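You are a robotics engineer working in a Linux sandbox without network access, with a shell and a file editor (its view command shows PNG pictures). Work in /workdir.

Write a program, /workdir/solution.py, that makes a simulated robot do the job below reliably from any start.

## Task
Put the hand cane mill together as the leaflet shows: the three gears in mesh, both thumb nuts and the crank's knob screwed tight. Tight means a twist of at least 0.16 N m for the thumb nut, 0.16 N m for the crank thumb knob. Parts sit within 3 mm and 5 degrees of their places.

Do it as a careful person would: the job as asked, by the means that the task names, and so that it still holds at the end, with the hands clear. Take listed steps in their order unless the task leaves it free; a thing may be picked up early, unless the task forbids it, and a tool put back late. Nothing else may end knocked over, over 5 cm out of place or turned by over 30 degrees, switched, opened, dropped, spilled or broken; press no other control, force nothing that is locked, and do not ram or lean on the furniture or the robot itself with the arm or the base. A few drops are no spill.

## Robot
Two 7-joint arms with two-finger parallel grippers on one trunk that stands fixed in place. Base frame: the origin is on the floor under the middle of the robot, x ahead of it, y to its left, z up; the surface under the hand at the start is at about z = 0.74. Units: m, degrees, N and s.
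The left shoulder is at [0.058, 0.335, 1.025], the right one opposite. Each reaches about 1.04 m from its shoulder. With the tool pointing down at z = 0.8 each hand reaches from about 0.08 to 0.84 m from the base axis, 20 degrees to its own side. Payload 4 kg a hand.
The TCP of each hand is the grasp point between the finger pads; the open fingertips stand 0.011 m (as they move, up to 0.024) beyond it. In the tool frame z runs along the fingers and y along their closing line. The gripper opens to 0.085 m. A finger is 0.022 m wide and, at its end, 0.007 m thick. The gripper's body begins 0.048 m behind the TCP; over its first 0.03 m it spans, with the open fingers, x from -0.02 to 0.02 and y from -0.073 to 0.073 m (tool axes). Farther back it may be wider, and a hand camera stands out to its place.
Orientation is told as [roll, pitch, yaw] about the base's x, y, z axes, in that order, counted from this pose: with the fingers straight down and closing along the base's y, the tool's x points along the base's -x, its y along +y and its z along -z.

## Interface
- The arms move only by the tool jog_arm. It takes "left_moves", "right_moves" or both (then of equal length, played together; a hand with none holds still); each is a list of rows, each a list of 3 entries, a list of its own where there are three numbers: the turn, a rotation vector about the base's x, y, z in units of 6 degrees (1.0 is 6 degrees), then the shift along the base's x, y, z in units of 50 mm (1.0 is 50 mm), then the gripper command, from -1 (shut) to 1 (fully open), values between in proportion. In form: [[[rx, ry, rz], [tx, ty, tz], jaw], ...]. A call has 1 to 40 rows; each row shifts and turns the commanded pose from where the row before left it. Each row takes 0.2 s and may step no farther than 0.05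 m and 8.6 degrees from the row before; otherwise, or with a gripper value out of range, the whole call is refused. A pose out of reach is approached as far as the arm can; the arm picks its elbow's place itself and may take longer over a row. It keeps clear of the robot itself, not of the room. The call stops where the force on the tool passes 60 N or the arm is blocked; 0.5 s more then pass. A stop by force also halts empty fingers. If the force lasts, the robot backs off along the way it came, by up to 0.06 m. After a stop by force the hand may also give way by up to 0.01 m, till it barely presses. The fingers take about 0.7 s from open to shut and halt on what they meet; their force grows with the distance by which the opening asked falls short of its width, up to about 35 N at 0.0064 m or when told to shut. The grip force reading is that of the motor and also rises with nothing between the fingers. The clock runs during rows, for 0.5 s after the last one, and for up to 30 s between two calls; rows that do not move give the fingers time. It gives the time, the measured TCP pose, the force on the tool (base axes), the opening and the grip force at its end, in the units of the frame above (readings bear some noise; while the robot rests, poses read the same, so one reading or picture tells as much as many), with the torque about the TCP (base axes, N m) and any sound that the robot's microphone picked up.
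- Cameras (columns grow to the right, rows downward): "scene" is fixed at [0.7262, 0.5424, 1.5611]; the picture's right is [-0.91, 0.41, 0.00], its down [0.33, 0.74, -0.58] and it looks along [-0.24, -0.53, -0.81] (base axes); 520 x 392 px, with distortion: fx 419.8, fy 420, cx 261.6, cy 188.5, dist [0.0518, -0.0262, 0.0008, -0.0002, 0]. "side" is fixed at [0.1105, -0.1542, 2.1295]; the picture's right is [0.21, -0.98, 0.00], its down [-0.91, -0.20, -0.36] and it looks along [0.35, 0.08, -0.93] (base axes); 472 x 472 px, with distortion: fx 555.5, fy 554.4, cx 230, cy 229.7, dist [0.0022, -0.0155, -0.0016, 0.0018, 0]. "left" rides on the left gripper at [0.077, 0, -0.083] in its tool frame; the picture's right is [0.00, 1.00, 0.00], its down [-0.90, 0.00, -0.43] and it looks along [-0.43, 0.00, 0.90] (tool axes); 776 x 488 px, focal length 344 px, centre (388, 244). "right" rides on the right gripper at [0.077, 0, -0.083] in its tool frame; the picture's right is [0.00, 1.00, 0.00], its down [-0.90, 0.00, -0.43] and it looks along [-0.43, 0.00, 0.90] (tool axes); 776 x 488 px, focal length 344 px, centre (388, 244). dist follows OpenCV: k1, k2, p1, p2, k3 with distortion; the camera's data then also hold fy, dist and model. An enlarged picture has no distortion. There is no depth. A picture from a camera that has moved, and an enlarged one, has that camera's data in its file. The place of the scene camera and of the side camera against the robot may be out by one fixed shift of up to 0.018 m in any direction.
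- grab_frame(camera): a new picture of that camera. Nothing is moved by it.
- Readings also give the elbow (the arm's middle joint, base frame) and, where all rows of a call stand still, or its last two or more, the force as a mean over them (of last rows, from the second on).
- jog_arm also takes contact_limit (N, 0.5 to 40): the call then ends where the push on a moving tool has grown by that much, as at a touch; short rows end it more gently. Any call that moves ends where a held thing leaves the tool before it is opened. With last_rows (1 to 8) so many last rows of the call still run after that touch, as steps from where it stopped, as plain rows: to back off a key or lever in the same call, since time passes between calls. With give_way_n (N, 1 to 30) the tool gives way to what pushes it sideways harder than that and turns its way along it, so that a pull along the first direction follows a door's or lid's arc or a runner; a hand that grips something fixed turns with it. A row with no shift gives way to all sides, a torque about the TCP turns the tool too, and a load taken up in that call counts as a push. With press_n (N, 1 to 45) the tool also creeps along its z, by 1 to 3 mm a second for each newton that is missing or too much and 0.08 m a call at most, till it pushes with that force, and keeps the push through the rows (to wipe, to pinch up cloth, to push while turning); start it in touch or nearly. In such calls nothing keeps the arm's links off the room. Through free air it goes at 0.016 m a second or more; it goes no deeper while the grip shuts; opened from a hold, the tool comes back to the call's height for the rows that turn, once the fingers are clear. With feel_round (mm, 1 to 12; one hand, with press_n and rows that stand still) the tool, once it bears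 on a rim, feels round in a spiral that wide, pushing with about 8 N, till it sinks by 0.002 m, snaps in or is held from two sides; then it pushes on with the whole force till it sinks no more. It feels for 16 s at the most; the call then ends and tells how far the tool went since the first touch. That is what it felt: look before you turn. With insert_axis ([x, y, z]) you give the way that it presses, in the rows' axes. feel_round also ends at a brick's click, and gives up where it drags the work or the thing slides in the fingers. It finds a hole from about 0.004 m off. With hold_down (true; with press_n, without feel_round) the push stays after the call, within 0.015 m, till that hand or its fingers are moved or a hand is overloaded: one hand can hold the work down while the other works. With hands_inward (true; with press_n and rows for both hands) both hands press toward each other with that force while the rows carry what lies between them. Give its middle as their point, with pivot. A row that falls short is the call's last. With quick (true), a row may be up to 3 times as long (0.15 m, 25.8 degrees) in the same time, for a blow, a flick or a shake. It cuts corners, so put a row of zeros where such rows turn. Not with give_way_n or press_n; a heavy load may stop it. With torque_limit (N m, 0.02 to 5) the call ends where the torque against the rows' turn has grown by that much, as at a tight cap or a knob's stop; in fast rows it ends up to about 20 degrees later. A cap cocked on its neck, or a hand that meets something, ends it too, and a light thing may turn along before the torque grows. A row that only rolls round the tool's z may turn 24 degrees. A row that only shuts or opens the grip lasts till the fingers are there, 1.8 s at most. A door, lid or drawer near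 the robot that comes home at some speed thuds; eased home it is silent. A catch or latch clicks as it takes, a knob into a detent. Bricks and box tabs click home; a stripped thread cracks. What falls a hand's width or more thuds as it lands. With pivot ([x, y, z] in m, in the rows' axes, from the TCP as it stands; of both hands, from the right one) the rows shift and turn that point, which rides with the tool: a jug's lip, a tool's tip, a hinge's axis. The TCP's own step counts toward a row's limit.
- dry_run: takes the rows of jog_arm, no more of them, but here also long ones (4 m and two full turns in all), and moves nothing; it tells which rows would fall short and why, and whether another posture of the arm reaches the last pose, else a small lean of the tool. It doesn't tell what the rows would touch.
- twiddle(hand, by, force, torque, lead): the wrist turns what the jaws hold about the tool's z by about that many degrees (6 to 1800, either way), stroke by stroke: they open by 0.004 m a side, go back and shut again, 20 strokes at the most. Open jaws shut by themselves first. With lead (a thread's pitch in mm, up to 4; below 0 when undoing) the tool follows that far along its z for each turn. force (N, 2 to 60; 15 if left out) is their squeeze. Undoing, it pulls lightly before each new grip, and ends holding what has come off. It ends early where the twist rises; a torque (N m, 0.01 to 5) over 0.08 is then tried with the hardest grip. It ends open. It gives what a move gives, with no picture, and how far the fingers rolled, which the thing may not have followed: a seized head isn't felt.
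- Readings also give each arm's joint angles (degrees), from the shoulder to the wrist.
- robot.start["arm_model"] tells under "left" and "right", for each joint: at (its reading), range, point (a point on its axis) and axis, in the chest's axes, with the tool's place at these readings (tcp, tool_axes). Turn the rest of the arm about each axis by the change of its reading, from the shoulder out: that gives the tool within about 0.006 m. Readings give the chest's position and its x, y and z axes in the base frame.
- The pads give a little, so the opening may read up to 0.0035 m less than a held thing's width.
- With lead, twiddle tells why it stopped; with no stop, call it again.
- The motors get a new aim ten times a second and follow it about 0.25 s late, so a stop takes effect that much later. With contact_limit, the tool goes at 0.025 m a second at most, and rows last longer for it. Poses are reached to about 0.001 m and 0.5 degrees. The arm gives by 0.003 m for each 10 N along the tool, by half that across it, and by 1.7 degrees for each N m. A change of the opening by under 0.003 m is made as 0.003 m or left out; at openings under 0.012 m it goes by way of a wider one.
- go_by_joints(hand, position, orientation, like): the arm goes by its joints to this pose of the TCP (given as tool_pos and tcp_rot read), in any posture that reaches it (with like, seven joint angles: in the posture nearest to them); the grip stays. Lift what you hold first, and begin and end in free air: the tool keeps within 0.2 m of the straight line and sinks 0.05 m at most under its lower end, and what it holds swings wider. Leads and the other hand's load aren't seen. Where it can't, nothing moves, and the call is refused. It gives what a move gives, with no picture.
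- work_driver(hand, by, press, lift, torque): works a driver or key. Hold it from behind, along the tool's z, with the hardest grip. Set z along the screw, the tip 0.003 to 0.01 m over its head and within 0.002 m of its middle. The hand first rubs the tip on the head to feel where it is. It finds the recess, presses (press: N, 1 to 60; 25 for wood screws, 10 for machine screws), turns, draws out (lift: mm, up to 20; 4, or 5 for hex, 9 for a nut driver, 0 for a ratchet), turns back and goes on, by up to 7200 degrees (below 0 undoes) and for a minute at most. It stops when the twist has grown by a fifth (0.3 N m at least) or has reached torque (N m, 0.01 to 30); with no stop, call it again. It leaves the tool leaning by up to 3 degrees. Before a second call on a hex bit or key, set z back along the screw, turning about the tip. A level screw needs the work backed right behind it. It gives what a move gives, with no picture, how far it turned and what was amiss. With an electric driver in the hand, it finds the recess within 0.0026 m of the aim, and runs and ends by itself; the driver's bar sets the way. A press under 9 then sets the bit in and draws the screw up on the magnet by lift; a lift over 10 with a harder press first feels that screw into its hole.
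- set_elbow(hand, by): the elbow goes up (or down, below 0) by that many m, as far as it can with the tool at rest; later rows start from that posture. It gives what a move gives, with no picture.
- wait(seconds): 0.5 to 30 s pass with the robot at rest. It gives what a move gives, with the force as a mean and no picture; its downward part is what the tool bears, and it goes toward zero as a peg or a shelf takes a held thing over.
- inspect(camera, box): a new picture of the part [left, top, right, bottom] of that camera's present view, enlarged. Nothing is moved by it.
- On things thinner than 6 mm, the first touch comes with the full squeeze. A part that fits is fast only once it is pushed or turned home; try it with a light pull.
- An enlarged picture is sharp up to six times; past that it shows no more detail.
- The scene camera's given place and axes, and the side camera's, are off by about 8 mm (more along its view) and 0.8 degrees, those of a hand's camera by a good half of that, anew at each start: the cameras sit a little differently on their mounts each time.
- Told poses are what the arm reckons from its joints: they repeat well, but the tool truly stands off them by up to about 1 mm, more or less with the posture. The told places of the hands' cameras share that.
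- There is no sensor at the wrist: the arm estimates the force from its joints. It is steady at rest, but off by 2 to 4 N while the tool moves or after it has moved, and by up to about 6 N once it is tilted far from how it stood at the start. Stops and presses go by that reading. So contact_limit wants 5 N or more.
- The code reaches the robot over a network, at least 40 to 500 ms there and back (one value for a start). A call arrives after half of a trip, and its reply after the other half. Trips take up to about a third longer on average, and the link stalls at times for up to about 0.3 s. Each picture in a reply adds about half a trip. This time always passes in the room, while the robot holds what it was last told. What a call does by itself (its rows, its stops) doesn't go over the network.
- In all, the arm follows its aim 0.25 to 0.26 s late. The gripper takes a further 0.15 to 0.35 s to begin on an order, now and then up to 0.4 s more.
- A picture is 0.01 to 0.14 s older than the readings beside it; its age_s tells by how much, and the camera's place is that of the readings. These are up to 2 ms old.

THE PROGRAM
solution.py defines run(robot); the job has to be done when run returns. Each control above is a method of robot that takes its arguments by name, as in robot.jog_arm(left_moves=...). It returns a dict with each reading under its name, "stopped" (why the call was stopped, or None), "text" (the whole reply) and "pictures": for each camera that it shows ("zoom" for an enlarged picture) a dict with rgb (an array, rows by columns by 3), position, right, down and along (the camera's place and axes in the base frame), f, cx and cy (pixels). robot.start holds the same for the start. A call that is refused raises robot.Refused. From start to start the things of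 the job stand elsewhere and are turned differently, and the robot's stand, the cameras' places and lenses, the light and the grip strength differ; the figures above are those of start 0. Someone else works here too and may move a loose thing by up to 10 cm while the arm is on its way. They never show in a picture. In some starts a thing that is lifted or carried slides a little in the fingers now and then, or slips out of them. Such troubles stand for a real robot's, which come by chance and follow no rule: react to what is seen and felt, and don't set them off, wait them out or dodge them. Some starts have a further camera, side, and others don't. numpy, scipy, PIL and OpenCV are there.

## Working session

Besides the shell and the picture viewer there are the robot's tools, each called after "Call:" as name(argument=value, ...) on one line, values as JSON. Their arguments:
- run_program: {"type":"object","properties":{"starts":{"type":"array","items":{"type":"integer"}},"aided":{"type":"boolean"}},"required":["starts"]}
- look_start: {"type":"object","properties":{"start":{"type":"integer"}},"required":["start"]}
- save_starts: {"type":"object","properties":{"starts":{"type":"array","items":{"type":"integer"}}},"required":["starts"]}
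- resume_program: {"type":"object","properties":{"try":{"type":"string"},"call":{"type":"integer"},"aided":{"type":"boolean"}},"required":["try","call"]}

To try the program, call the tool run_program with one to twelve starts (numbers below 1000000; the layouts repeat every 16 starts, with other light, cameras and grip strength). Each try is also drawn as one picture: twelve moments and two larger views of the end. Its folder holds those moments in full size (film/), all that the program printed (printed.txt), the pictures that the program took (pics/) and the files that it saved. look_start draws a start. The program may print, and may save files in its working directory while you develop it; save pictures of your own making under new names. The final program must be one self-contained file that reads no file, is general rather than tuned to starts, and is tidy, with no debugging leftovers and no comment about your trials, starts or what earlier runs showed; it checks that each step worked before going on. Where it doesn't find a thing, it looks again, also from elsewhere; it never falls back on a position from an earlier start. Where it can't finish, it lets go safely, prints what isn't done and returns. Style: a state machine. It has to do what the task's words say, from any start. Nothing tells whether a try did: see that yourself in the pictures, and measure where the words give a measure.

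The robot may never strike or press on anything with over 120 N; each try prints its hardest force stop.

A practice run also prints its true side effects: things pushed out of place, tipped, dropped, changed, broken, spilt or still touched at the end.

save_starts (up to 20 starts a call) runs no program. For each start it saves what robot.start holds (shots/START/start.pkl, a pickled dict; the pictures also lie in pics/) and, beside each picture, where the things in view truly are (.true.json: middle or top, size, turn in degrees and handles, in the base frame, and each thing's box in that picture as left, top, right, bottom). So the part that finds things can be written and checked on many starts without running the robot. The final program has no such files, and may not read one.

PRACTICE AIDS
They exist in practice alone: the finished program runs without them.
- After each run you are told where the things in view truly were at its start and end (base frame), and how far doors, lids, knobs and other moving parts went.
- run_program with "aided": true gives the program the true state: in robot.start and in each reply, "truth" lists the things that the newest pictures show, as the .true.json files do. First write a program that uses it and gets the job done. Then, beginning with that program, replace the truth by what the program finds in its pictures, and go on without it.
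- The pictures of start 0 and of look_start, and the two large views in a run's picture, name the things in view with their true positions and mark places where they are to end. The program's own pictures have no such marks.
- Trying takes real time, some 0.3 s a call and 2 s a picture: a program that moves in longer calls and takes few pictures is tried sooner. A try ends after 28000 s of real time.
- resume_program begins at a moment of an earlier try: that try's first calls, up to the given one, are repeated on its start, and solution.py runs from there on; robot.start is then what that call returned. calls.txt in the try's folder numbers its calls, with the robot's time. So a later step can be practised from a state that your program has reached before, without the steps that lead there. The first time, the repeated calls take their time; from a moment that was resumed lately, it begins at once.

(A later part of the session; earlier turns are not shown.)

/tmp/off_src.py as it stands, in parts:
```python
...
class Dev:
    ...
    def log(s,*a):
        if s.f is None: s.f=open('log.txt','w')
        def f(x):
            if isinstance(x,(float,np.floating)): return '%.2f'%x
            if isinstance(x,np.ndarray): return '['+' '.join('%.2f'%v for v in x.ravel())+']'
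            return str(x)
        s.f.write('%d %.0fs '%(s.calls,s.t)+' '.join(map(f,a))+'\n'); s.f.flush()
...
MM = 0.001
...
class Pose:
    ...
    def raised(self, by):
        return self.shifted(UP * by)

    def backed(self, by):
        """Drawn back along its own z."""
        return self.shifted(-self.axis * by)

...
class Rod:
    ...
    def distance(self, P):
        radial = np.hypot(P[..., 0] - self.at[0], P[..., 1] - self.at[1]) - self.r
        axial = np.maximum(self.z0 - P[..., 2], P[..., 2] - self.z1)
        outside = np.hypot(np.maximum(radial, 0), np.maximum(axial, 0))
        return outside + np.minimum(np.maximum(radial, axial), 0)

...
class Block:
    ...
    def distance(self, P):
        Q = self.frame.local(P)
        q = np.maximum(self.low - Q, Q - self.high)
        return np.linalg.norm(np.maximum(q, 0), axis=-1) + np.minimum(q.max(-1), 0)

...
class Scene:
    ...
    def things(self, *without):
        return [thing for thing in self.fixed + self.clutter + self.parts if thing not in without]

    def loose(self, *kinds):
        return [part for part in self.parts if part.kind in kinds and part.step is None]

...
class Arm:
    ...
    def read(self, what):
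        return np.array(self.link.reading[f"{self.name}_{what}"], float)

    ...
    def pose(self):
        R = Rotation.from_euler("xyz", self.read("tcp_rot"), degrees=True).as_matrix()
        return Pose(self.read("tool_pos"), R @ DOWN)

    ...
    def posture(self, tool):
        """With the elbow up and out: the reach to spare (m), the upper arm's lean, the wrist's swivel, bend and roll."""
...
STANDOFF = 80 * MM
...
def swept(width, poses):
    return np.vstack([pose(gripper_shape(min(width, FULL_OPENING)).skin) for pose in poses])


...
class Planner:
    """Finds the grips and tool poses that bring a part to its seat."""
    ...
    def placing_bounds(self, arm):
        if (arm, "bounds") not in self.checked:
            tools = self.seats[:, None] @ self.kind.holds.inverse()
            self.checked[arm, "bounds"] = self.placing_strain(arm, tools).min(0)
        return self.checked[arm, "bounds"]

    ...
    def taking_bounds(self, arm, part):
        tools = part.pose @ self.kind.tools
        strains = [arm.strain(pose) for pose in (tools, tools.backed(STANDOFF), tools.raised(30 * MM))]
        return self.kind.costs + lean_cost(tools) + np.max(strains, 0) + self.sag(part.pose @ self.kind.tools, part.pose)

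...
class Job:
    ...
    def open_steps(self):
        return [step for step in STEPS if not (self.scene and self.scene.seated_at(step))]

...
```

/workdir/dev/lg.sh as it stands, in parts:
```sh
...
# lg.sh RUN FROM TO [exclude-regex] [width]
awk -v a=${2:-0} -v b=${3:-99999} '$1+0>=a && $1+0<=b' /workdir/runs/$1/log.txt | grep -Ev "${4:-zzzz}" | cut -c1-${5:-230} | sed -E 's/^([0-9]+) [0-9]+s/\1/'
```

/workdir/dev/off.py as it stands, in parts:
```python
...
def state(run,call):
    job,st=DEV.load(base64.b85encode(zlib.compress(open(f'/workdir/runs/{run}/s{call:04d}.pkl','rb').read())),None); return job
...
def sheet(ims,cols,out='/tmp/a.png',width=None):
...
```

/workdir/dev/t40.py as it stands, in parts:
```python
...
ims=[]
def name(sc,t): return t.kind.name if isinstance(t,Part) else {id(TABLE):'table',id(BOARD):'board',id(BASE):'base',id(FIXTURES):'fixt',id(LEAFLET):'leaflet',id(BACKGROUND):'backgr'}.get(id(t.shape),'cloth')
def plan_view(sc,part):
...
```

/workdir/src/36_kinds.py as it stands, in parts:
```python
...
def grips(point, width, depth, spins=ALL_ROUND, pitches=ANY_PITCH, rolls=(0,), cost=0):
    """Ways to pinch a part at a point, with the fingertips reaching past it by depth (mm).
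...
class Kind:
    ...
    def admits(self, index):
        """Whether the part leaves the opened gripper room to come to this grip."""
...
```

Call:
run_program(starts=[81,83,85,90,92,93,94,82,84,88,95], aided=true)

```text
start 81: the program ran to its end; ended at 1117 s after 695 calls; force stops 0; side effects: none; picture: runs/020_start81/film.png
truly, at the start (base frame, m): bronze bush middle [0.626, 0.191, 0.758], turned 8.0 degrees; long roller middle [0.888, 0.269, 0.807], turned 136.0 degrees; brass gear middle [0.433, -0.316, 0.751], turned 162.0 degrees; bronze bush middle [0.542, 0.147, 0.75], turned -164.0 degrees; short roller middle [0.722, 0.138, 0.803], turned -106.0 degrees; brass gear middle [0.605, -0.369, 0.759], turned 55.0 degrees; bronze bush middle [0.521, -0.091, 0.75], turned -15.0 degrees; short roller middle [0.84, 0.012, 0.803], turned 94.0 degrees; brass gear middle [0.676, -0.516, 0.759], turned 7.0 degrees; cane guide middle [0.718, 0.07, 0.779], turned -90.0 degrees; mill bridge middle [0.818, -0.395, 0.761], turned -90.0 degrees; spacer sleeve middle [0.738, 0.262, 0.783], turned -73.0 degrees; spacer sleeve middle [0.696, 0.248, 0.783], turned -4.0 degrees; mill crank middle [0.707, -0.329, 0.776], turned -77.0 degrees; thumb nut middle [0.445, -0.24, 0.747], turned 63.0 degrees; thumb nut middle [0.547, 0.001, 0.749], turned -172.0 degrees
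truly, at the end (base frame, m): bronze bush middle [0.712, -0.097, 0.768], turned -15.0 degrees; long roller middle [0.748, -0.129, 0.829], turned 119.0 degrees; brass gear middle [0.433, -0.316, 0.751], turned 162.0 degrees; bronze bush middle [0.711, -0.16, 0.768], turned 176.0 degrees; short roller middle [0.712, -0.159, 0.817], turned -150.0 degrees; brass gear middle [0.606, -0.368, 0.759], turned 55.0 degrees; bronze bush middle [0.747, -0.129, 0.768], turned 93.0 degrees; short roller middle [0.712, -0.098, 0.817], turned 45.0 degrees; brass gear middle [0.677, -0.515, 0.759], turned 7.0 degrees; cane guide middle [0.76, -0.079, 0.801], turned -40.0 degrees; mill bridge middle [0.819, -0.394, 0.761], turned -90.0 degrees; spacer sleeve middle [0.73, -0.047, 0.805], turned -74.0 degrees; spacer sleeve middle [0.729, -0.211, 0.805], turned 2.0 degrees; mill crank middle [0.708, -0.328, 0.776], turned -77.0 degrees; thumb nut middle [0.445, -0.24, 0.747], turned 63.0 degrees; thumb nut middle [0.548, 0.001, 0.749], turned -172.0 degrees
choose: no grip is found for the mill bridge
choose: no grip is found for the mill bridge
examine: no grip is found for the mill bridge
choose: no grip is found for the mill bridge
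choose: no grip is found for the mill bridge
choose: no grip is found for the mill bridge
choose: no grip is found for the mill bridge
choose: no grip is found for the mill bridge
choose: no grip is found for the mill bridge
not done: the mill bridge is not fitted
not done: the thumb nut is not fitted
not done: the thumb nut is not fitted
not done: the brass gear is not fitted
not done: the brass gear is not fitted
not done: the brass gear is not fitted
not done: the mill crank is not fitted
not done: the crank thumb knob is not fitted

start 83: the program ran to its end; ended at 1821 s after 898 calls; force stops 0; side effects: none; picture: runs/020_start83/film.png
truly, at the start (base frame, m): bronze bush middle [0.528, 0.177, 0.758], turned 101.0 degrees; long roller middle [0.85, 0.159, 0.807], turned -122.0 degrees; brass gear middle [0.43, -0.041, 0.751], turned -25.0 degrees; bronze bush middle [0.402, 0.164, 0.75], turned 120.0 degrees; short roller middle [0.686, 0.245, 0.803], turned 2.0 degrees; brass gear middle [0.544, -0.363, 0.759], turned 171.0 degrees; bronze bush middle [0.439, 0.043, 0.75], turned -139.0 degrees; short roller middle [0.679, 0.131, 0.77], turned -156.0 degrees; brass gear middle [0.535, -0.457, 0.759], turned -99.0 degrees; cane guide middle [0.618, 0.07, 0.779], turned -90.0 degrees; mill bridge middle [0.718, -0.395, 0.761], turned -90.0 degrees; spacer sleeve middle [0.761, 0.141, 0.783], turned 152.0 degrees; spacer sleeve middle [0.64, 0.159, 0.783], turned 146.0 degrees; mill crank middle [0.593, -0.271, 0.776], turned -176.0 degrees; thumb nut middle [0.548, 0.04, 0.755], turned -35.0 degrees; thumb nut middle [0.447, -0.164, 0.749], turned -150.0 degrees
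truly, at the end (base frame, m): bronze bush middle [0.647, -0.129, 0.768], turned 98.0 degrees; long roller middle [0.647, -0.129, 0.829], turned -92.0 degrees; brass gear middle [0.611, -0.098, 0.863], turned -65.0 degrees; bronze bush middle [0.611, -0.161, 0.768], turned 116.0 degrees; short roller middle [0.611, -0.161, 0.817], turned 3.0 degrees; brass gear middle [0.647, -0.129, 0.863], turned -180.0 degrees; bronze bush middle [0.611, -0.098, 0.768], turned 179.0 degrees; short roller middle [0.611, -0.098, 0.817], turned 27.0 degrees; brass gear middle [0.612, -0.161, 0.863], turned -84.0 degrees; cane guide middle [0.659, -0.08, 0.801], turned 139.0 degrees; mill bridge middle [0.629, -0.13, 0.845], turned -90.0 degrees; spacer sleeve middle [0.628, -0.048, 0.805], turned 127.0 degrees; spacer sleeve middle [0.629, -0.211, 0.805], turned 158.0 degrees; mill crank middle [0.593, -0.271, 0.776], turned -176.0 degrees; thumb nut middle [0.629, -0.212, 0.857], turned 169.0 degrees; thumb nut middle [0.629, -0.048, 0.857], turned 123.0 degrees
take: the bronze bush is not between the fingers
examine: the bronze bush is not where it was
choose: no grip is found for the mill crank
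choose: no grip is found for the mill crank
choose: no grip is found for the mill crank
examine: no grip is found for the mill crank
choose: no grip is found for the mill crank
choose: no grip is found for the mill crank
choose: no grip is found for the mill crank
examine: no grip is found for the mill crank
choose: no grip is found for the mill crank
choose: no grip is found for the mill crank
not done: the mill crank is not fitted
not done: the crank thumb knob is not fitted

start 85: the program ran to its end; ended at 2023 s after 765 calls; force stops 0; side effects: none; picture: runs/020_start85/film.png
truly, at the start (base frame, m): bronze bush middle [0.412, 0.169, 0.75], turned 175.0 degrees; long roller middle [0.788, 0.083, 0.807], turned -28.0 degrees; brass gear middle [0.394, -0.051, 0.751], turned 168.0 degrees; bronze bush middle [0.479, 0.1, 0.758], turned 167.0 degrees; short roller middle [0.65, 0.238, 0.795], turned 20.0 degrees; brass gear middle [0.489, -0.455, 0.759], turned -57.0 degrees; bronze bush middle [0.424, -0.195, 0.75], turned 62.0 degrees; short roller middle [0.745, -0.25, 0.803], turned 49.0 degrees; brass gear middle [0.541, -0.553, 0.759], turned 16.0 degrees; cane guide middle [0.618, 0.02, 0.779], turned -90.0 degrees; mill bridge middle [0.718, -0.445, 0.761], turned -90.0 degrees; spacer sleeve middle [0.774, 0.143, 0.783], turned -155.0 degrees; spacer sleeve middle [0.709, 0.194, 0.783], turned 177.0 degrees; mill crank middle [0.613, -0.399, 0.776], turned -90.0 degrees; thumb nut middle [0.533, -0.008, 0.755], turned 30.0 degrees; thumb nut middle [0.388, 0.011, 0.747], turned -88.0 degrees
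truly, at the end (base frame, m): bronze bush middle [0.647, -0.179, 0.768], turned -85.0 degrees; long roller middle [0.647, -0.179, 0.829], turned -7.0 degrees; brass gear middle [0.612, -0.21, 0.863], turned 97.0 degrees; bronze bush middle [0.611, -0.21, 0.768], turned 169.0 degrees; short roller middle [0.612, -0.149, 0.817], turned 22.0 degrees; brass gear middle [0.647, -0.179, 0.863], turned -4.0 degrees; bronze bush middle [0.611, -0.149, 0.768], turned 49.0 degrees; short roller middle [0.612, -0.21, 0.817], turned 93.0 degrees; brass gear middle [0.612, -0.149, 0.863], turned 25.0 degrees; cane guide middle [0.66, -0.129, 0.801], turned 138.0 degrees; mill bridge middle [0.629, -0.18, 0.845], turned -90.0 degrees; spacer sleeve middle [0.629, -0.098, 0.805], turned -178.0 degrees; spacer sleeve middle [0.629, -0.261, 0.805], turned -162.0 degrees; mill crank middle [0.647, -0.184, 0.902], turned -90.0 degrees; thumb nut middle [0.629, -0.261, 0.857], turned -120.0 degrees; thumb nut middle [0.629, -0.097, 0.857], turned 114.0 degrees
take: the left arm was stopped: stopped in row 6 (left hand): the held thing left the tool; the commanded pose is now the measured one

start 90: the program ran to its end; ended at 1941 s after 743 calls; force stops 0; side effects: none; picture: runs/020_start90/film.png
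truly, at the start (base frame, m): bronze bush middle [0.361, 0.165, 0.75], turned -10.0 degrees; long roller middle [0.698, 0.29, 0.807], turned -46.0 degrees; brass gear middle [0.518, -0.057, 0.759], turned 38.0 degrees; bronze bush middle [0.595, 0.149, 0.758], turned -177.0 degrees; short roller middle [0.806, 0.216, 0.77], turned -22.0 degrees; brass gear middle [0.443, -0.388, 0.751], turned -58.0 degrees; bronze bush middle [0.436, 0.009, 0.75], turned -19.0 degrees; short roller middle [0.795, -0.028, 0.803], turned -156.0 degrees; brass gear middle [0.622, -0.445, 0.759], turned -125.0 degrees; cane guide middle [0.668, 0.07, 0.779], turned -90.0 degrees; mill bridge middle [0.768, -0.395, 0.761], turned -90.0 degrees; spacer sleeve middle [0.653, 0.134, 0.783], turned 106.0 degrees; spacer sleeve middle [0.847, 0.172, 0.775], turned -95.0 degrees; mill crank middle [0.643, -0.355, 0.776], turned -169.0 degrees; thumb nut middle [0.493, -0.225, 0.747], turned -51.0 degrees; thumb nut middle [0.71, 0.112, 0.755], turned -100.0 degrees
truly, at the end (base frame, m): bronze bush middle [0.661, -0.16, 0.768], turned -13.0 degrees; long roller middle [0.697, -0.13, 0.829], turned -5.0 degrees; brass gear middle [0.697, -0.13, 0.863], turned -2.0 degrees; bronze bush middle [0.697, -0.129, 0.768], turned -173.0 degrees; short roller middle [0.661, -0.098, 0.817], turned 27.0 degrees; brass gear middle [0.662, -0.16, 0.863], turned -84.0 degrees; bronze bush middle [0.66, -0.098, 0.768], turned -35.0 degrees; short roller middle [0.662, -0.16, 0.817], turned -172.0 degrees; brass gear middle [0.661, -0.098, 0.863], turned -155.0 degrees; cane guide middle [0.71, -0.08, 0.801], turned -40.0 degrees; mill bridge middle [0.679, -0.13, 0.845], turned -90.0 degrees;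 spacer sleeve middle [0.679, -0.211, 0.805], turned 89.0 degrees; spacer sleeve middle [0.679, -0.048, 0.805], turned -123.0 degrees; mill crank middle [0.697, -0.134, 0.902], turned -89.0 degrees; thumb nut middle [0.679, -0.212, 0.857], turned -158.0 degrees; thumb nut middle [0.679, -0.048, 0.857], turned 105.0 degrees
take: the right arm was stopped: stopped in row 5 (right hand): the held thing left the tool; the commanded pose is now the measured one

start 92: the program ran to its end; ended at 1753 s after 719 calls; force stops 0; side effects: none; picture: runs/020_start92/film.png
truly, at the start (base frame, m): bronze bush middle [0.514, 0.195, 0.758], turned 87.0 degrees; long roller middle [0.723, 0.088, 0.815], turned -172.0 degrees; brass gear middle [0.505, -0.267, 0.758], turned -96.0 degrees; bronze bush middle [0.591, 0.239, 0.752], turned 129.0 degrees; short roller middle [0.731, 0.156, 0.803], turned 85.0 degrees; brass gear middle [0.556, -0.464, 0.759], turned 15.0 degrees; bronze bush middle [0.464, -0.004, 0.75], turned -15.0 degrees; short roller middle [0.793, -0.044, 0.803], turned 160.0 degrees; brass gear middle [0.463, -0.434, 0.751], turned 97.0 degrees; cane guide middle [0.668, 0.02, 0.779], turned -90.0 degrees; mill bridge middle [0.768, -0.445, 0.761], turned -90.0 degrees; spacer sleeve middle [0.843, 0.206, 0.775], turned -159.0 degrees; spacer sleeve middle [0.641, 0.206, 0.783], turned 135.0 degrees; mill crank middle [0.663, -0.399, 0.776], turned -90.0 degrees; thumb nut middle [0.524, -0.1, 0.755], turned 50.0 degrees; thumb nut middle [0.438, -0.335, 0.747], turned -75.0 degrees
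truly, at the end (base frame, m): bronze bush middle [0.662, -0.21, 0.768], turned 15.0 degrees; long roller middle [0.697, -0.179, 0.829], turned 175.0 degrees; brass gear middle [0.661, -0.21, 0.863], turned -172.0 degrees; bronze bush middle [0.661, -0.148, 0.768], turned -1.0 degrees; short roller middle [0.661, -0.21, 0.817], turned 93.0 degrees; brass gear middle [0.697, -0.179, 0.863], turned -5.0 degrees; bronze bush middle [0.697, -0.179, 0.768], turned 108.0 degrees; short roller middle [0.661, -0.148, 0.817], turned -158.0 degrees; brass gear middle [0.661, -0.148, 0.863], turned 115.0 degrees; cane guide middle [0.71, -0.13, 0.801], turned 140.0 degrees; mill bridge middle [0.679, -0.18, 0.845], turned -90.0 degrees; spacer sleeve middle [0.679, -0.098, 0.805], turned 167.0 degrees; spacer sleeve middle [0.679, -0.262, 0.805], turned 132.0 degrees; mill crank middle [0.697, -0.184, 0.902], turned -89.0 degrees; thumb nut middle [0.679, -0.262, 0.857], turned -92.0 degrees; thumb nut middle [0.679, -0.098, 0.857], turned 161.0 degrees

start 93: the program ran to its end; ended at 1790 s after 774 calls; force stops 0; side effects: none; picture: runs/020_start93/film.png
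truly, at the start (base frame, m): bronze bush middle [0.443, 0.241, 0.75], turned -89.0 degrees; long roller middle [0.868, 0.093, 0.762], turned 90.0 degrees; brass gear middle [0.426, -0.253, 0.751], turned 151.0 degrees; bronze bush middle [0.446, 0.093, 0.75], turned 111.0 degrees; short roller middle [0.669, 0.204, 0.803], turned 43.0 degrees; brass gear middle [0.466, -0.448, 0.759], turned -67.0 degrees; bronze bush middle [0.552, 0.028, 0.758], turned -146.0 degrees; short roller middle [0.832, -0.047, 0.762], turned 22.0 degrees; brass gear middle [0.538, -0.533, 0.759], turned 78.0 degrees; cane guide middle [0.618, 0.02, 0.779], turned -90.0 degrees; mill bridge middle [0.718, -0.445, 0.761], turned -90.0 degrees; spacer sleeve middle [0.792, 0.232, 0.775], turned 14.0 degrees; spacer sleeve middle [0.764, 0.151, 0.783], turned -148.0 degrees; mill crank middle [0.632, -0.393, 0.776], turned -94.0 degrees; thumb nut middle [0.5, -0.051, 0.755], turned 56.0 degrees; thumb nut middle [0.549, -0.348, 0.755], turned -65.0 degrees
truly, at the end (base frame, m): bronze bush middle [0.648, -0.179, 0.768], turned -118.0 degrees; long roller middle [0.648, -0.179, 0.829], turned -5.0 degrees; brass gear middle [0.612, -0.209, 0.863], turned -174.0 degrees; bronze bush middle [0.612, -0.148, 0.768], turned 76.0 degrees; short roller middle [0.612, -0.21, 0.817], turned 9.0 degrees; brass gear middle [0.612, -0.148, 0.863], turned -66.0 degrees; bronze bush middle [0.612, -0.21, 0.768], turned 157.0 degrees; short roller middle [0.612, -0.148, 0.817], turned 112.0 degrees; brass gear middle [0.647, -0.179, 0.863], turned 89.0 degrees; cane guide middle [0.661, -0.129, 0.801], turned 139.0 degrees; mill bridge middle [0.629, -0.179, 0.845], turned -90.0 degrees; spacer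 sleeve middle [0.629, -0.098, 0.805], turned -23.0 degrees; spacer sleeve middle [0.63, -0.261, 0.805], turned -106.0 degrees; mill crank middle [0.648, -0.183, 0.902], turned -89.0 degrees; thumb nut middle [0.63, -0.097, 0.857], turned -109.0 degrees; thumb nut middle [0.629, -0.261, 0.857], turned 176.0 degrees
take: the thumb nut is not between the fingers
examine: the thumb nut is not where it was

start 94: the program ran to its end; ended at 1990 s after 901 calls; force stops 0; side effects: none; picture: runs/020_start94/film.png
truly, at the start (base frame, m): bronze bush middle [0.409, 0.205, 0.75], turned 130.0 degrees; long roller middle [0.622, 0.213, 0.77], turned 68.0 degrees; brass gear middle [0.45, -0.204, 0.757], turned 162.0 degrees; bronze bush middle [0.366, 0.095, 0.75], turned 113.0 degrees; short roller middle [0.793, 0.12, 0.795], turned -118.0 degrees; brass gear middle [0.505, -0.515, 0.759], turned -94.0 degrees; bronze bush middle [0.505, 0.022, 0.758], turned -57.0 degrees; short roller middle [0.754, -0.022, 0.803], turned -177.0 degrees; brass gear middle [0.34, -0.429, 0.751], turned -103.0 degrees; cane guide middle [0.618, 0.02, 0.779], turned -90.0 degrees; mill bridge middle [0.718, -0.445, 0.761], turned -90.0 degrees; spacer sleeve middle [0.56, 0.27, 0.748], turned -84.0 degrees; spacer sleeve middle [0.656, 0.104, 0.783], turned -36.0 degrees; mill crank middle [0.613, -0.399, 0.776], turned -90.0 degrees; thumb nut middle [0.573, 0.038, 0.755], turned -150.0 degrees; thumb nut middle [0.496, -0.134, 0.755], turned -64.0 degrees
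truly, at the end (base frame, m): bronze bush middle [0.646, -0.179, 0.768], turned 140.0 degrees; long roller middle [0.647, -0.179, 0.829], turned 84.0 degrees; brass gear middle [0.611, -0.211, 0.863], turned 98.0 degrees; bronze bush middle [0.611, -0.148, 0.768], turned 88.0 degrees; short roller middle [0.611, -0.148, 0.817], turned -158.0 degrees; brass gear middle [0.647, -0.18, 0.863], turned -96.0 degrees; bronze bush middle [0.61, -0.21, 0.768], turned -45.0 degrees; short roller middle [0.611, -0.211, 0.817], turned -171.0 degrees; brass gear middle [0.611, -0.148, 0.863], turned -67.0 degrees; cane guide middle [0.66, -0.13, 0.801], turned 139.0 degrees; mill bridge middle [0.629, -0.179, 0.845], turned -90.0 degrees; spacer sleeve middle [0.629, -0.098, 0.805], turned -24.0 degrees; spacer sleeve middle [0.628, -0.262, 0.805], turned -35.0 degrees; mill crank middle [0.647, -0.184, 0.902], turned -90.0 degrees; thumb nut middle [0.629, -0.098, 0.857], turned 78.0 degrees; thumb nut middle [0.629, -0.262, 0.857], turned 152.0 degrees
carry: the right arm was stopped: stopped in row 7 (right hand): the held thing left the tool; the commanded pose is now the measured one
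carry: the right arm was stopped: stopped in row 7 (right hand): the held thing left the tool; the commanded pose is now the measured one
carry: the right arm was stopped: stopped in row 7 (right hand): the held thing left the tool; the commanded pose is now the measured one
take: the brass gear is not between the fingers
examine: max() iterable argument is empty
examine: max() iterable argument is empty
examine: the brass gear is not where it was

start 82: the program ran to its end; ended at 1949 s after 695 calls; force stops 0; side effects: none; picture: runs/020_start82/film.png
truly, at the start (base frame, m): bronze bush middle [0.442, 0.18, 0.75], turned 113.0 degrees; long roller middle [0.601, 0.082, 0.77], turned 99.0 degrees; brass gear middle [0.388, -0.333, 0.751], turned 14.0 degrees; bronze bush middle [0.357, 0.081, 0.75], turned 107.0 degrees; short roller middle [0.674, 0.198, 0.803], turned -90.0 degrees; brass gear middle [0.489, -0.451, 0.759], turned 162.0 degrees; bronze bush middle [0.488, 0.006, 0.758], turned -136.0 degrees; short roller middle [0.745, -0.234, 0.803], turned -138.0 degrees; brass gear middle [0.545, -0.546, 0.759], turned -95.0 degrees; cane guide middle [0.618, 0.02, 0.779], turned -90.0 degrees; mill bridge middle [0.718, -0.445, 0.761], turned -90.0 degrees; spacer sleeve middle [0.58, 0.207, 0.783], turned 155.0 degrees; spacer sleeve middle [0.628, 0.209, 0.783], turned -71.0 degrees; mill crank middle [0.613, -0.399, 0.776], turned -90.0 degrees; thumb nut middle [0.441, -0.111, 0.747], turned -96.0 degrees; thumb nut middle [0.438, -0.187, 0.747], turned -140.0 degrees
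truly, at the end (base frame, m): bronze bush middle [0.647, -0.179, 0.768], turned 100.0 degrees; long roller middle [0.647, -0.179, 0.829], turned -95.0 degrees; brass gear middle [0.61, -0.21, 0.863], turned 6.0 degrees; bronze bush middle [0.61, -0.21, 0.768], turned 25.0 degrees; short roller middle [0.611, -0.149, 0.817], turned -153.0 degrees; brass gear middle [0.612, -0.149, 0.863], turned 114.0 degrees; bronze bush middle [0.611, -0.148, 0.768], turned -162.0 degrees; short roller middle [0.61, -0.21, 0.817], turned -171.0 degrees; brass gear middle [0.647, -0.179, 0.863], turned -92.0 degrees; cane guide middle [0.66, -0.13, 0.801], turned 139.0 degrees; mill bridge middle [0.629, -0.179, 0.845], turned -90.0 degrees; spacer sleeve middle [0.628, -0.262, 0.805], turned 161.0 degrees; spacer sleeve middle [0.629, -0.098, 0.805], turned -97.0 degrees; mill crank middle [0.647, -0.183, 0.902], turned -89.0 degrees; thumb nut middle [0.628, -0.262, 0.857], turned 150.0 degrees; thumb nut middle [0.628, -0.098, 0.857], turned 110.0 degrees

start 84: the program ran to its end; ended at 1589 s after 678 calls; force stops 0; side effects: none; picture: runs/020_start84/film.png
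truly, at the start (base frame, m): bronze bush middle [0.337, 0.132, 0.75], turned 36.0 degrees; long roller middle [0.661, 0.083, 0.815], turned -108.0 degrees; brass gear middle [0.477, -0.21, 0.759], turned -15.0 degrees; bronze bush middle [0.393, 0.118, 0.75], turned -69.0 degrees; short roller middle [0.791, 0.208, 0.795], turned -32.0 degrees; brass gear middle [0.417, -0.417, 0.751], turned 158.0 degrees; bronze bush middle [0.507, -0.041, 0.758], turned 92.0 degrees; short roller middle [0.718, 0.0, 0.804], turned -90.0 degrees; brass gear middle [0.536, -0.523, 0.759], turned 155.0 degrees; cane guide middle [0.618, 0.02, 0.779], turned -90.0 degrees; mill bridge middle [0.718, -0.445, 0.761], turned -90.0 degrees; spacer sleeve middle [0.601, 0.184, 0.783], turned 77.0 degrees; spacer sleeve middle [0.582, 0.105, 0.783], turned 57.0 degrees; mill crank middle [0.586, -0.394, 0.776], turned -16.0 degrees; thumb nut middle [0.374, -0.068, 0.747], turned -178.0 degrees; thumb nut middle [0.495, 0.032, 0.755], turned -11.0 degrees
truly, at the end (base frame, m): bronze bush middle [0.611, -0.211, 0.768], turned -42.0 degrees; long roller middle [0.647, -0.18, 0.829], turned -96.0 degrees; brass gear middle [0.647, -0.18, 0.863], turned -2.0 degrees; bronze bush middle [0.611, -0.148, 0.768], turned -90.0 degrees; short roller middle [0.611, -0.149, 0.817], turned -63.0 degrees; brass gear middle [0.611, -0.211, 0.863], turned -174.0 degrees; bronze bush middle [0.647, -0.179, 0.768], turned 101.0 degrees; short roller middle [0.611, -0.211, 0.817], turned -87.0 degrees; brass gear middle [0.611, -0.149, 0.863], turned 115.0 degrees; cane guide middle [0.66, -0.13, 0.801], turned 139.0 degrees; mill bridge middle [0.628, -0.181, 0.845], turned -90.0 degrees; spacer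 sleeve middle [0.628, -0.098, 0.805], turned 57.0 degrees; spacer sleeve middle [0.629, -0.262, 0.805], turned -2.0 degrees; mill crank middle [0.647, -0.184, 0.902], turned -89.0 degrees; thumb nut middle [0.628, -0.098, 0.857], turned 31.0 degrees; thumb nut middle [0.628, -0.262, 0.857], turned -160.0 degrees

start 88: the program ran to its end; ended at 2478 s after 1114 calls; force stops 0; side effects: none; picture: runs/020_start88/film.png
truly, at the start (base frame, m): bronze bush middle [0.44, 0.079, 0.75], turned 84.0 degrees; long roller middle [0.686, 0.106, 0.815], turned 35.0 degrees; brass gear middle [0.421, -0.339, 0.751], turned -21.0 degrees; bronze bush middle [0.389, 0.084, 0.75], turned 70.0 degrees; short roller middle [0.606, 0.24, 0.795], turned -11.0 degrees; brass gear middle [0.549, -0.494, 0.759], turned 27.0 degrees; bronze bush middle [0.542, 0.026, 0.758], turned 89.0 degrees; short roller middle [0.681, -0.008, 0.803], turned -5.0 degrees; brass gear middle [0.377, -0.428, 0.751], turned -157.0 degrees; cane guide middle [0.618, 0.02, 0.779], turned -90.0 degrees; mill bridge middle [0.718, -0.445, 0.761], turned -90.0 degrees; spacer sleeve middle [0.797, 0.117, 0.775], turned 172.0 degrees; spacer sleeve middle [0.582, 0.119, 0.783], turned -11.0 degrees; mill crank middle [0.613, -0.399, 0.776], turned -90.0 degrees; thumb nut middle [0.47, -0.045, 0.755], turned 167.0 degrees; thumb nut middle [0.424, -0.099, 0.747], turned 111.0 degrees
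truly, at the end (base frame, m): bronze bush middle [0.646, -0.179, 0.768], turned 88.0 degrees; long roller middle [0.646, -0.179, 0.829], turned 2.0 degrees; bronze bush middle [0.611, -0.148, 0.768], turned 43.0 degrees; short roller middle [0.611, -0.148, 0.817], turned -62.0 degrees; brass gear middle [0.646, -0.18, 0.863], turned 92.0 degrees; bronze bush middle [0.61, -0.211, 0.768], turned 22.0 degrees; short roller middle [0.61, -0.211, 0.817], turned 3.0 degrees; brass gear middle [0.61, -0.211, 0.863], turned -174.0 degrees; cane guide middle [0.66, -0.13, 0.801], turned 138.0 degrees; mill bridge middle [0.629, -0.179, 0.845], turned -90.0 degrees; spacer sleeve middle [0.629, -0.097, 0.805], turned 139.0 degrees; spacer sleeve middle [0.629, -0.262, 0.805], turned 2.0 degrees; mill crank middle [0.647, -0.184, 0.902], turned -88.0 degrees; thumb nut middle [0.629, -0.261, 0.857], turned 14.0 degrees; thumb nut middle [0.629, -0.097, 0.857], turned -53.0 degrees; crank thumb knob middle [0.647, -0.179, 0.895], turned -143.0 degrees
carry: the cane guide has shifted in the fingers
take: the right arm was stopped: stopped in row 5 (right hand): the held thing left the tool; the commanded pose is now the measured one
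carry: the right arm was stopped: stopped in row 5 (right hand): the held thing left the tool; the commanded pose is now the measured one
take: the thumb nut is not between the fingers
examine: the thumb nut is not where it was
carry: the right arm was stopped: stopped in row 6 (right hand): the held thing left the tool; the commanded pose is now the measured one
carry: the brass gear has shifted in the fingers
carry: the right arm was stopped: stopped in row 20 (right hand): the held thing left the tool; the commanded pose is now the measured one
screw: the crank thumb knob won't get tight
check: the crank thumb knob is not home
examine: the crank thumb knob is not where it was
examine: the crank thumb knob is not where it was
examine: the right camera finds no place to look from
examine: the crank thumb knob is not where it was
seek: the right camera finds no place to look from
examine: max() iterable argument is empty
not done: the crank thumb knob is not fitted

start 95: the program ran to its end; ended at 1694 s after 724 calls; force stops 0; side effects: none; picture: runs/020_start95/film.png
truly, at the start (base frame, m): bronze bush middle [0.49, 0.215, 0.75], turned -54.0 degrees; long roller middle [0.838, 0.243, 0.807], turned 59.0 degrees; brass gear middle [0.529, -0.179, 0.759], turned 25.0 degrees; bronze bush middle [0.542, 0.226, 0.758], turned 101.0 degrees; short roller middle [0.69, 0.187, 0.803], turned -62.0 degrees; brass gear middle [0.572, -0.412, 0.759], turned 37.0 degrees; bronze bush middle [0.512, 0.14, 0.758], turned -64.0 degrees; short roller middle [0.736, 0.071, 0.803], turned 58.0 degrees; brass gear middle [0.454, -0.314, 0.751], turned -150.0 degrees; cane guide middle [0.668, 0.12, 0.779], turned -90.0 degrees; mill bridge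 middle [0.768, -0.345, 0.761], turned -90.0 degrees; spacer sleeve middle [0.636, 0.27, 0.783], turned -120.0 degrees; spacer sleeve middle [0.753, 0.208, 0.783], turned 126.0 degrees; mill crank middle [0.663, -0.299, 0.776], turned -90.0 degrees; thumb nut middle [0.625, 0.133, 0.755], turned 6.0 degrees; thumb nut middle [0.475, -0.08, 0.747], turned 26.0 degrees
truly, at the end (base frame, m): bronze bush middle [0.661, -0.049, 0.768], turned -40.0 degrees; long roller middle [0.698, -0.079, 0.829], turned 87.0 degrees; brass gear middle [0.661, -0.048, 0.863], turned 25.0 degrees; bronze bush middle [0.697, -0.079, 0.768], turned 77.0 degrees; short roller middle [0.662, -0.11, 0.817], turned -87.0 degrees; brass gear middle [0.698, -0.079, 0.863], turned 89.0 degrees; bronze bush middle [0.661, -0.11, 0.768], turned -45.0 degrees; short roller middle [0.662, -0.049, 0.817], turned 27.0 degrees; brass gear middle [0.662, -0.11, 0.863], turned -174.0 degrees; cane guide middle [0.71, -0.03, 0.801], turned -41.0 degrees; mill bridge middle [0.679, -0.08, 0.845], turned -90.0 degrees; spacer sleeve middle [0.679, 0.002, 0.805], turned -139.0 degrees; spacer sleeve middle [0.679, -0.162, 0.805], turned 86.0 degrees; mill crank middle [0.698, -0.083, 0.902], turned -88.0 degrees; thumb nut middle [0.679, 0.002, 0.857], turned 155.0 degrees; thumb nut middle [0.679, -0.162, 0.857], turned -125.0 degrees
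take: the left arm was stopped: stopped in row 6 (left hand): the held thing left the tool; the commanded pose is now the measured one
```

```bash
cd /workdir
cd dev; cat > t42.py <<'EOF'
exec(open('t40.py').read().split('for run in sys.argv')[0])
for run in sys.argv[1:]:
    L=open(f'/workdir/runs/{run}/log.txt').read(); n=int(re.search(r'(?m)^(\d+) \d+s TROUBLE no grip',L).group(1))
    job=state(run,n); sc=job.scene; step=job.open_steps()[0]
    for part in sc.loose(step.kind) or sc.vacated[-1:]:
        print(run,n,part.kind.name,part.middle*1000,'yaw',part.pose.yaw,'tilt',part.pose.tilt); pl=Planner(sc,step)
        for a in job.arms:
            b=pl.taking_bounds(a,part); C=collections.Counter(); best=[]
            T=part.pose@part.kind.tools; print('   max spare',np.max(a.posture(T)[0]).round(3),np.max(a.posture(T.backed(STANDOFF))[0]).round(3),'finite',np.isfinite(b).sum(),'placing',np.isfinite(pl.placing_bounds(a)).sum())
            for k in np.flatnonzero(np.isfinite(b)):
                if not part.kind.admits(int(k)): C['not admitted']+=1; continue
                g=part.kind.grips[k]; tool=part.pose@g.tool
                P=np.vstack([swept(g.width+5,[tool.backed(d*STANDOFF) for d in (0,.2,.5,1)]),swept(g.width,[tool.raised(h*MM) for h in (0,15,35)])])
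                bl=[(name(sc,t),round(t.distance(P)*1000,1)) for t in sc.things(part) if t.distance(P)<t.margin]
                C[tuple(x for x,_ in bl)]+=1; best.append((min([d for _,d in bl],default=99),g.width,round(b[k]),bl))
            print('  ',a.name,C.most_common(4),sorted(best,reverse=True)[:2])
        ims.append(plan_view(sc,part))
sheet(ims,4)
EOF
python3 t42.py 020_start81 020_start83 2>&1 | sed 's/np.float64//g' | cut -c1-330; cd ..; grep -n "leaflet" runs/020_start81/log.txt | head -2
```

```text
020_start81 423 mill bridge [ 820.644 -395.934  759.47 ] yaw 0.15129265489975824 tilt 0.07398256229073041
   max spare -0.215 -0.194 finite 0 placing 0
   left [] []
   max spare 0.018 0.019 finite 12 placing 48
   right [(('board',), 12)] [((-1.9), 58, 40, [('board', (-1.9))]), ((-1.9), 58, 40, [('board', (-1.9))])]
020_start83 682 mill crank [ 591.967 -271.559  776.31 ] yaw -86.34388682671346 tilt 0.2729895019908004
   max spare 0.044 0.07 finite 6 placing 18
   left [('not admitted', 6)] []
   max spare 0.433 0.511 finite 27 placing 70
   right [(('base', 'mill bridge', 'spacer sleeve', 'thumb nut'), 8), (('board', 'base', 'mill bridge', 'spacer sleeve', 'thumb nut'), 7), (('board', 'mill bridge'), 5), (('board',), 2)] [((-3.0), 24, 17, [('board', (-1.6)), ('mill bridge', (-3.0))]), ((-3.1), 24, 45, [('board', (-3.1))])]
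15:77 112s leaflet 0.78 [161.20 -0.59 -28.76] 0.13
```

View /tmp/a.png

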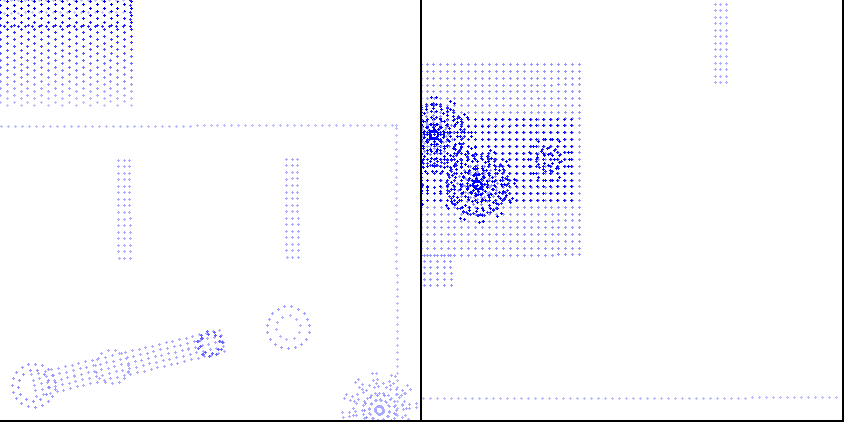

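```bash
cd /workdir; n=$(grep -n "== SCREW crank" runs/020_start88/log.txt | head -1 | cut -d: -f1); sed -n "$((n-8)),$((n+26))p" runs/020_start88/log.txt | sed -E 's/^([0-9]+) /\1 /; s/text twiddle//; s/the twist at the wrist rose to the torque asked for/TWIST/' | cut -c1-210; echo; grep -A14 "== SCREW crank" runs/020_start84/log.txt | cut -c1-170 | head -9
```

```text
885 1862s == CARRY crank thumb knob cpu 178
885 1862s placing 6.84 0.00
888 1866s    held same 0.56 167 [-0.37 -0.02 0.16] [-0.12 -0.05 -0.07] moved 0.57 164 [1.92 -0.36 -3.05] [0.78 -0.64 9.21]
888 1866s == AIM crank thumb knob cpu 179
889 1866s mill 0.42 [0.44 -0.11 0.46]
891 1869s    held same 0.50 166 [0.15 -0.02 -0.08] [-0.20 0.20 -0.06] moved 0.52 165 [2.59 -0.33 -3.44] [0.61 -0.26 11.03]
891 1869s == INSERT crank thumb knob cpu 179
893 1873s down False left 1.43 xy [-0.06 0.28] force [2.00 0.40 0.50]
893 1873s == SCREW crank thumb knob cpu 179
894 1923s     fingers rolled: 540.0 | strokes: 4 | stopped: the grip shut on nothing
895 1995s     fingers rolled: 900.0 | strokes: 6
896 2065s     fingers rolled: 710.0 | strokes: 5
897 2133s     fingers rolled: 730.0 | strokes: 5
898 2135s     fingers rolled: 0.0 | strokes: 0 | stopped: the jaws are shut, and hold nothing
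899 2138s     fingers rolled: 0.0 | strokes: 0 | stopped: the jaws are shut, and hold nothing
899 2138s TROUBLE the crank thumb knob won't get tight
899 2138s == RECOVER crank thumb knob cpu 181
905 2148s == CHECK crank thumb knob cpu 181
906 2148s sitting 0.41 181 [-0.72 0.02 -1.46] yaw -20.03 higher 0.34 [-1.22 -0.50 1.30]
906 2148s TROUBLE the crank thumb knob is not home
906 2148s == RECOVER crank thumb knob cpu 181
908 2152s == CHOOSE  cpu 181
908 2152s plan crank thumb knob right cost 0.98 width 30 40 lean 1.32 at [644.82 -179.49 891.86] tilt 1.32
908 2152s == EXAMINE crank thumb knob cpu 181
910 2158s parked left [-17.50 20.60 6.80 83.90 -2.40 75.70 4.50]
920 2176s    identify c 0.00 -73 t1
920 2176s examined crank thumb knob 0.00 [1.61 0.57 -2.55] tilt 0.69
920 2176s TROUBLE the crank thumb knob is not where it was
920 2176s == RECOVER crank thumb knob cpu 182
922 2180s == SEEK crank thumb knob cpu 182
933 2193s   search crank thumb knob False [np.float64(0.02), np.float64(0.0), np.float64(0.0), np.float64(0.0), np.float64(0.0), np.float64(0.0), np.float64(0.0), np.float64(0.0)]
933 2193s   search crank thumb knob True [np.float64(0.54), np.float64(0.53), np.float64(0.51), np.float64(0.5), np.float64(0.46), np.float64(0.44), np.float64(0.29), np.float64(0.27)]
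933 2193s found crank thumb knob 0.54 [709.92 -245.45 761.54] tilt 91.24
933 2193s == CHOOSE  cpu 187
933 2193s plan crank thumb knob right cost 301.85 width 30 40 lean 1.24 at [709.92 -245.45 761.54] tilt 91.24

660 1360s == SCREW crank thumb knob cpu 158
661 1424s    text twiddle fingers rolled: 900.0 | strokes: 6
662 1496s    text twiddle fingers rolled: 900.0 | strokes: 6
663 1551s    text twiddle fingers rolled: 502.0 | strokes: 5 | stopped: the twist at the wrist rose to the torque asked for
669 1571s    text twiddle fingers rolled: 2.0 | strokes: 2 | stopped: the twist at the wrist rose to the torque asked for
669 1571s == RELEASE crank thumb knob cpu 159
673 1578s == CHECK crank thumb knob cpu 159
674 1578s sitting 0.77 182 [-0.25 0.03 0.14] yaw 25.32 higher 0.77 [-0.38 -0.67 1.79]
674 1578s == CHOOSE  cpu 159
```

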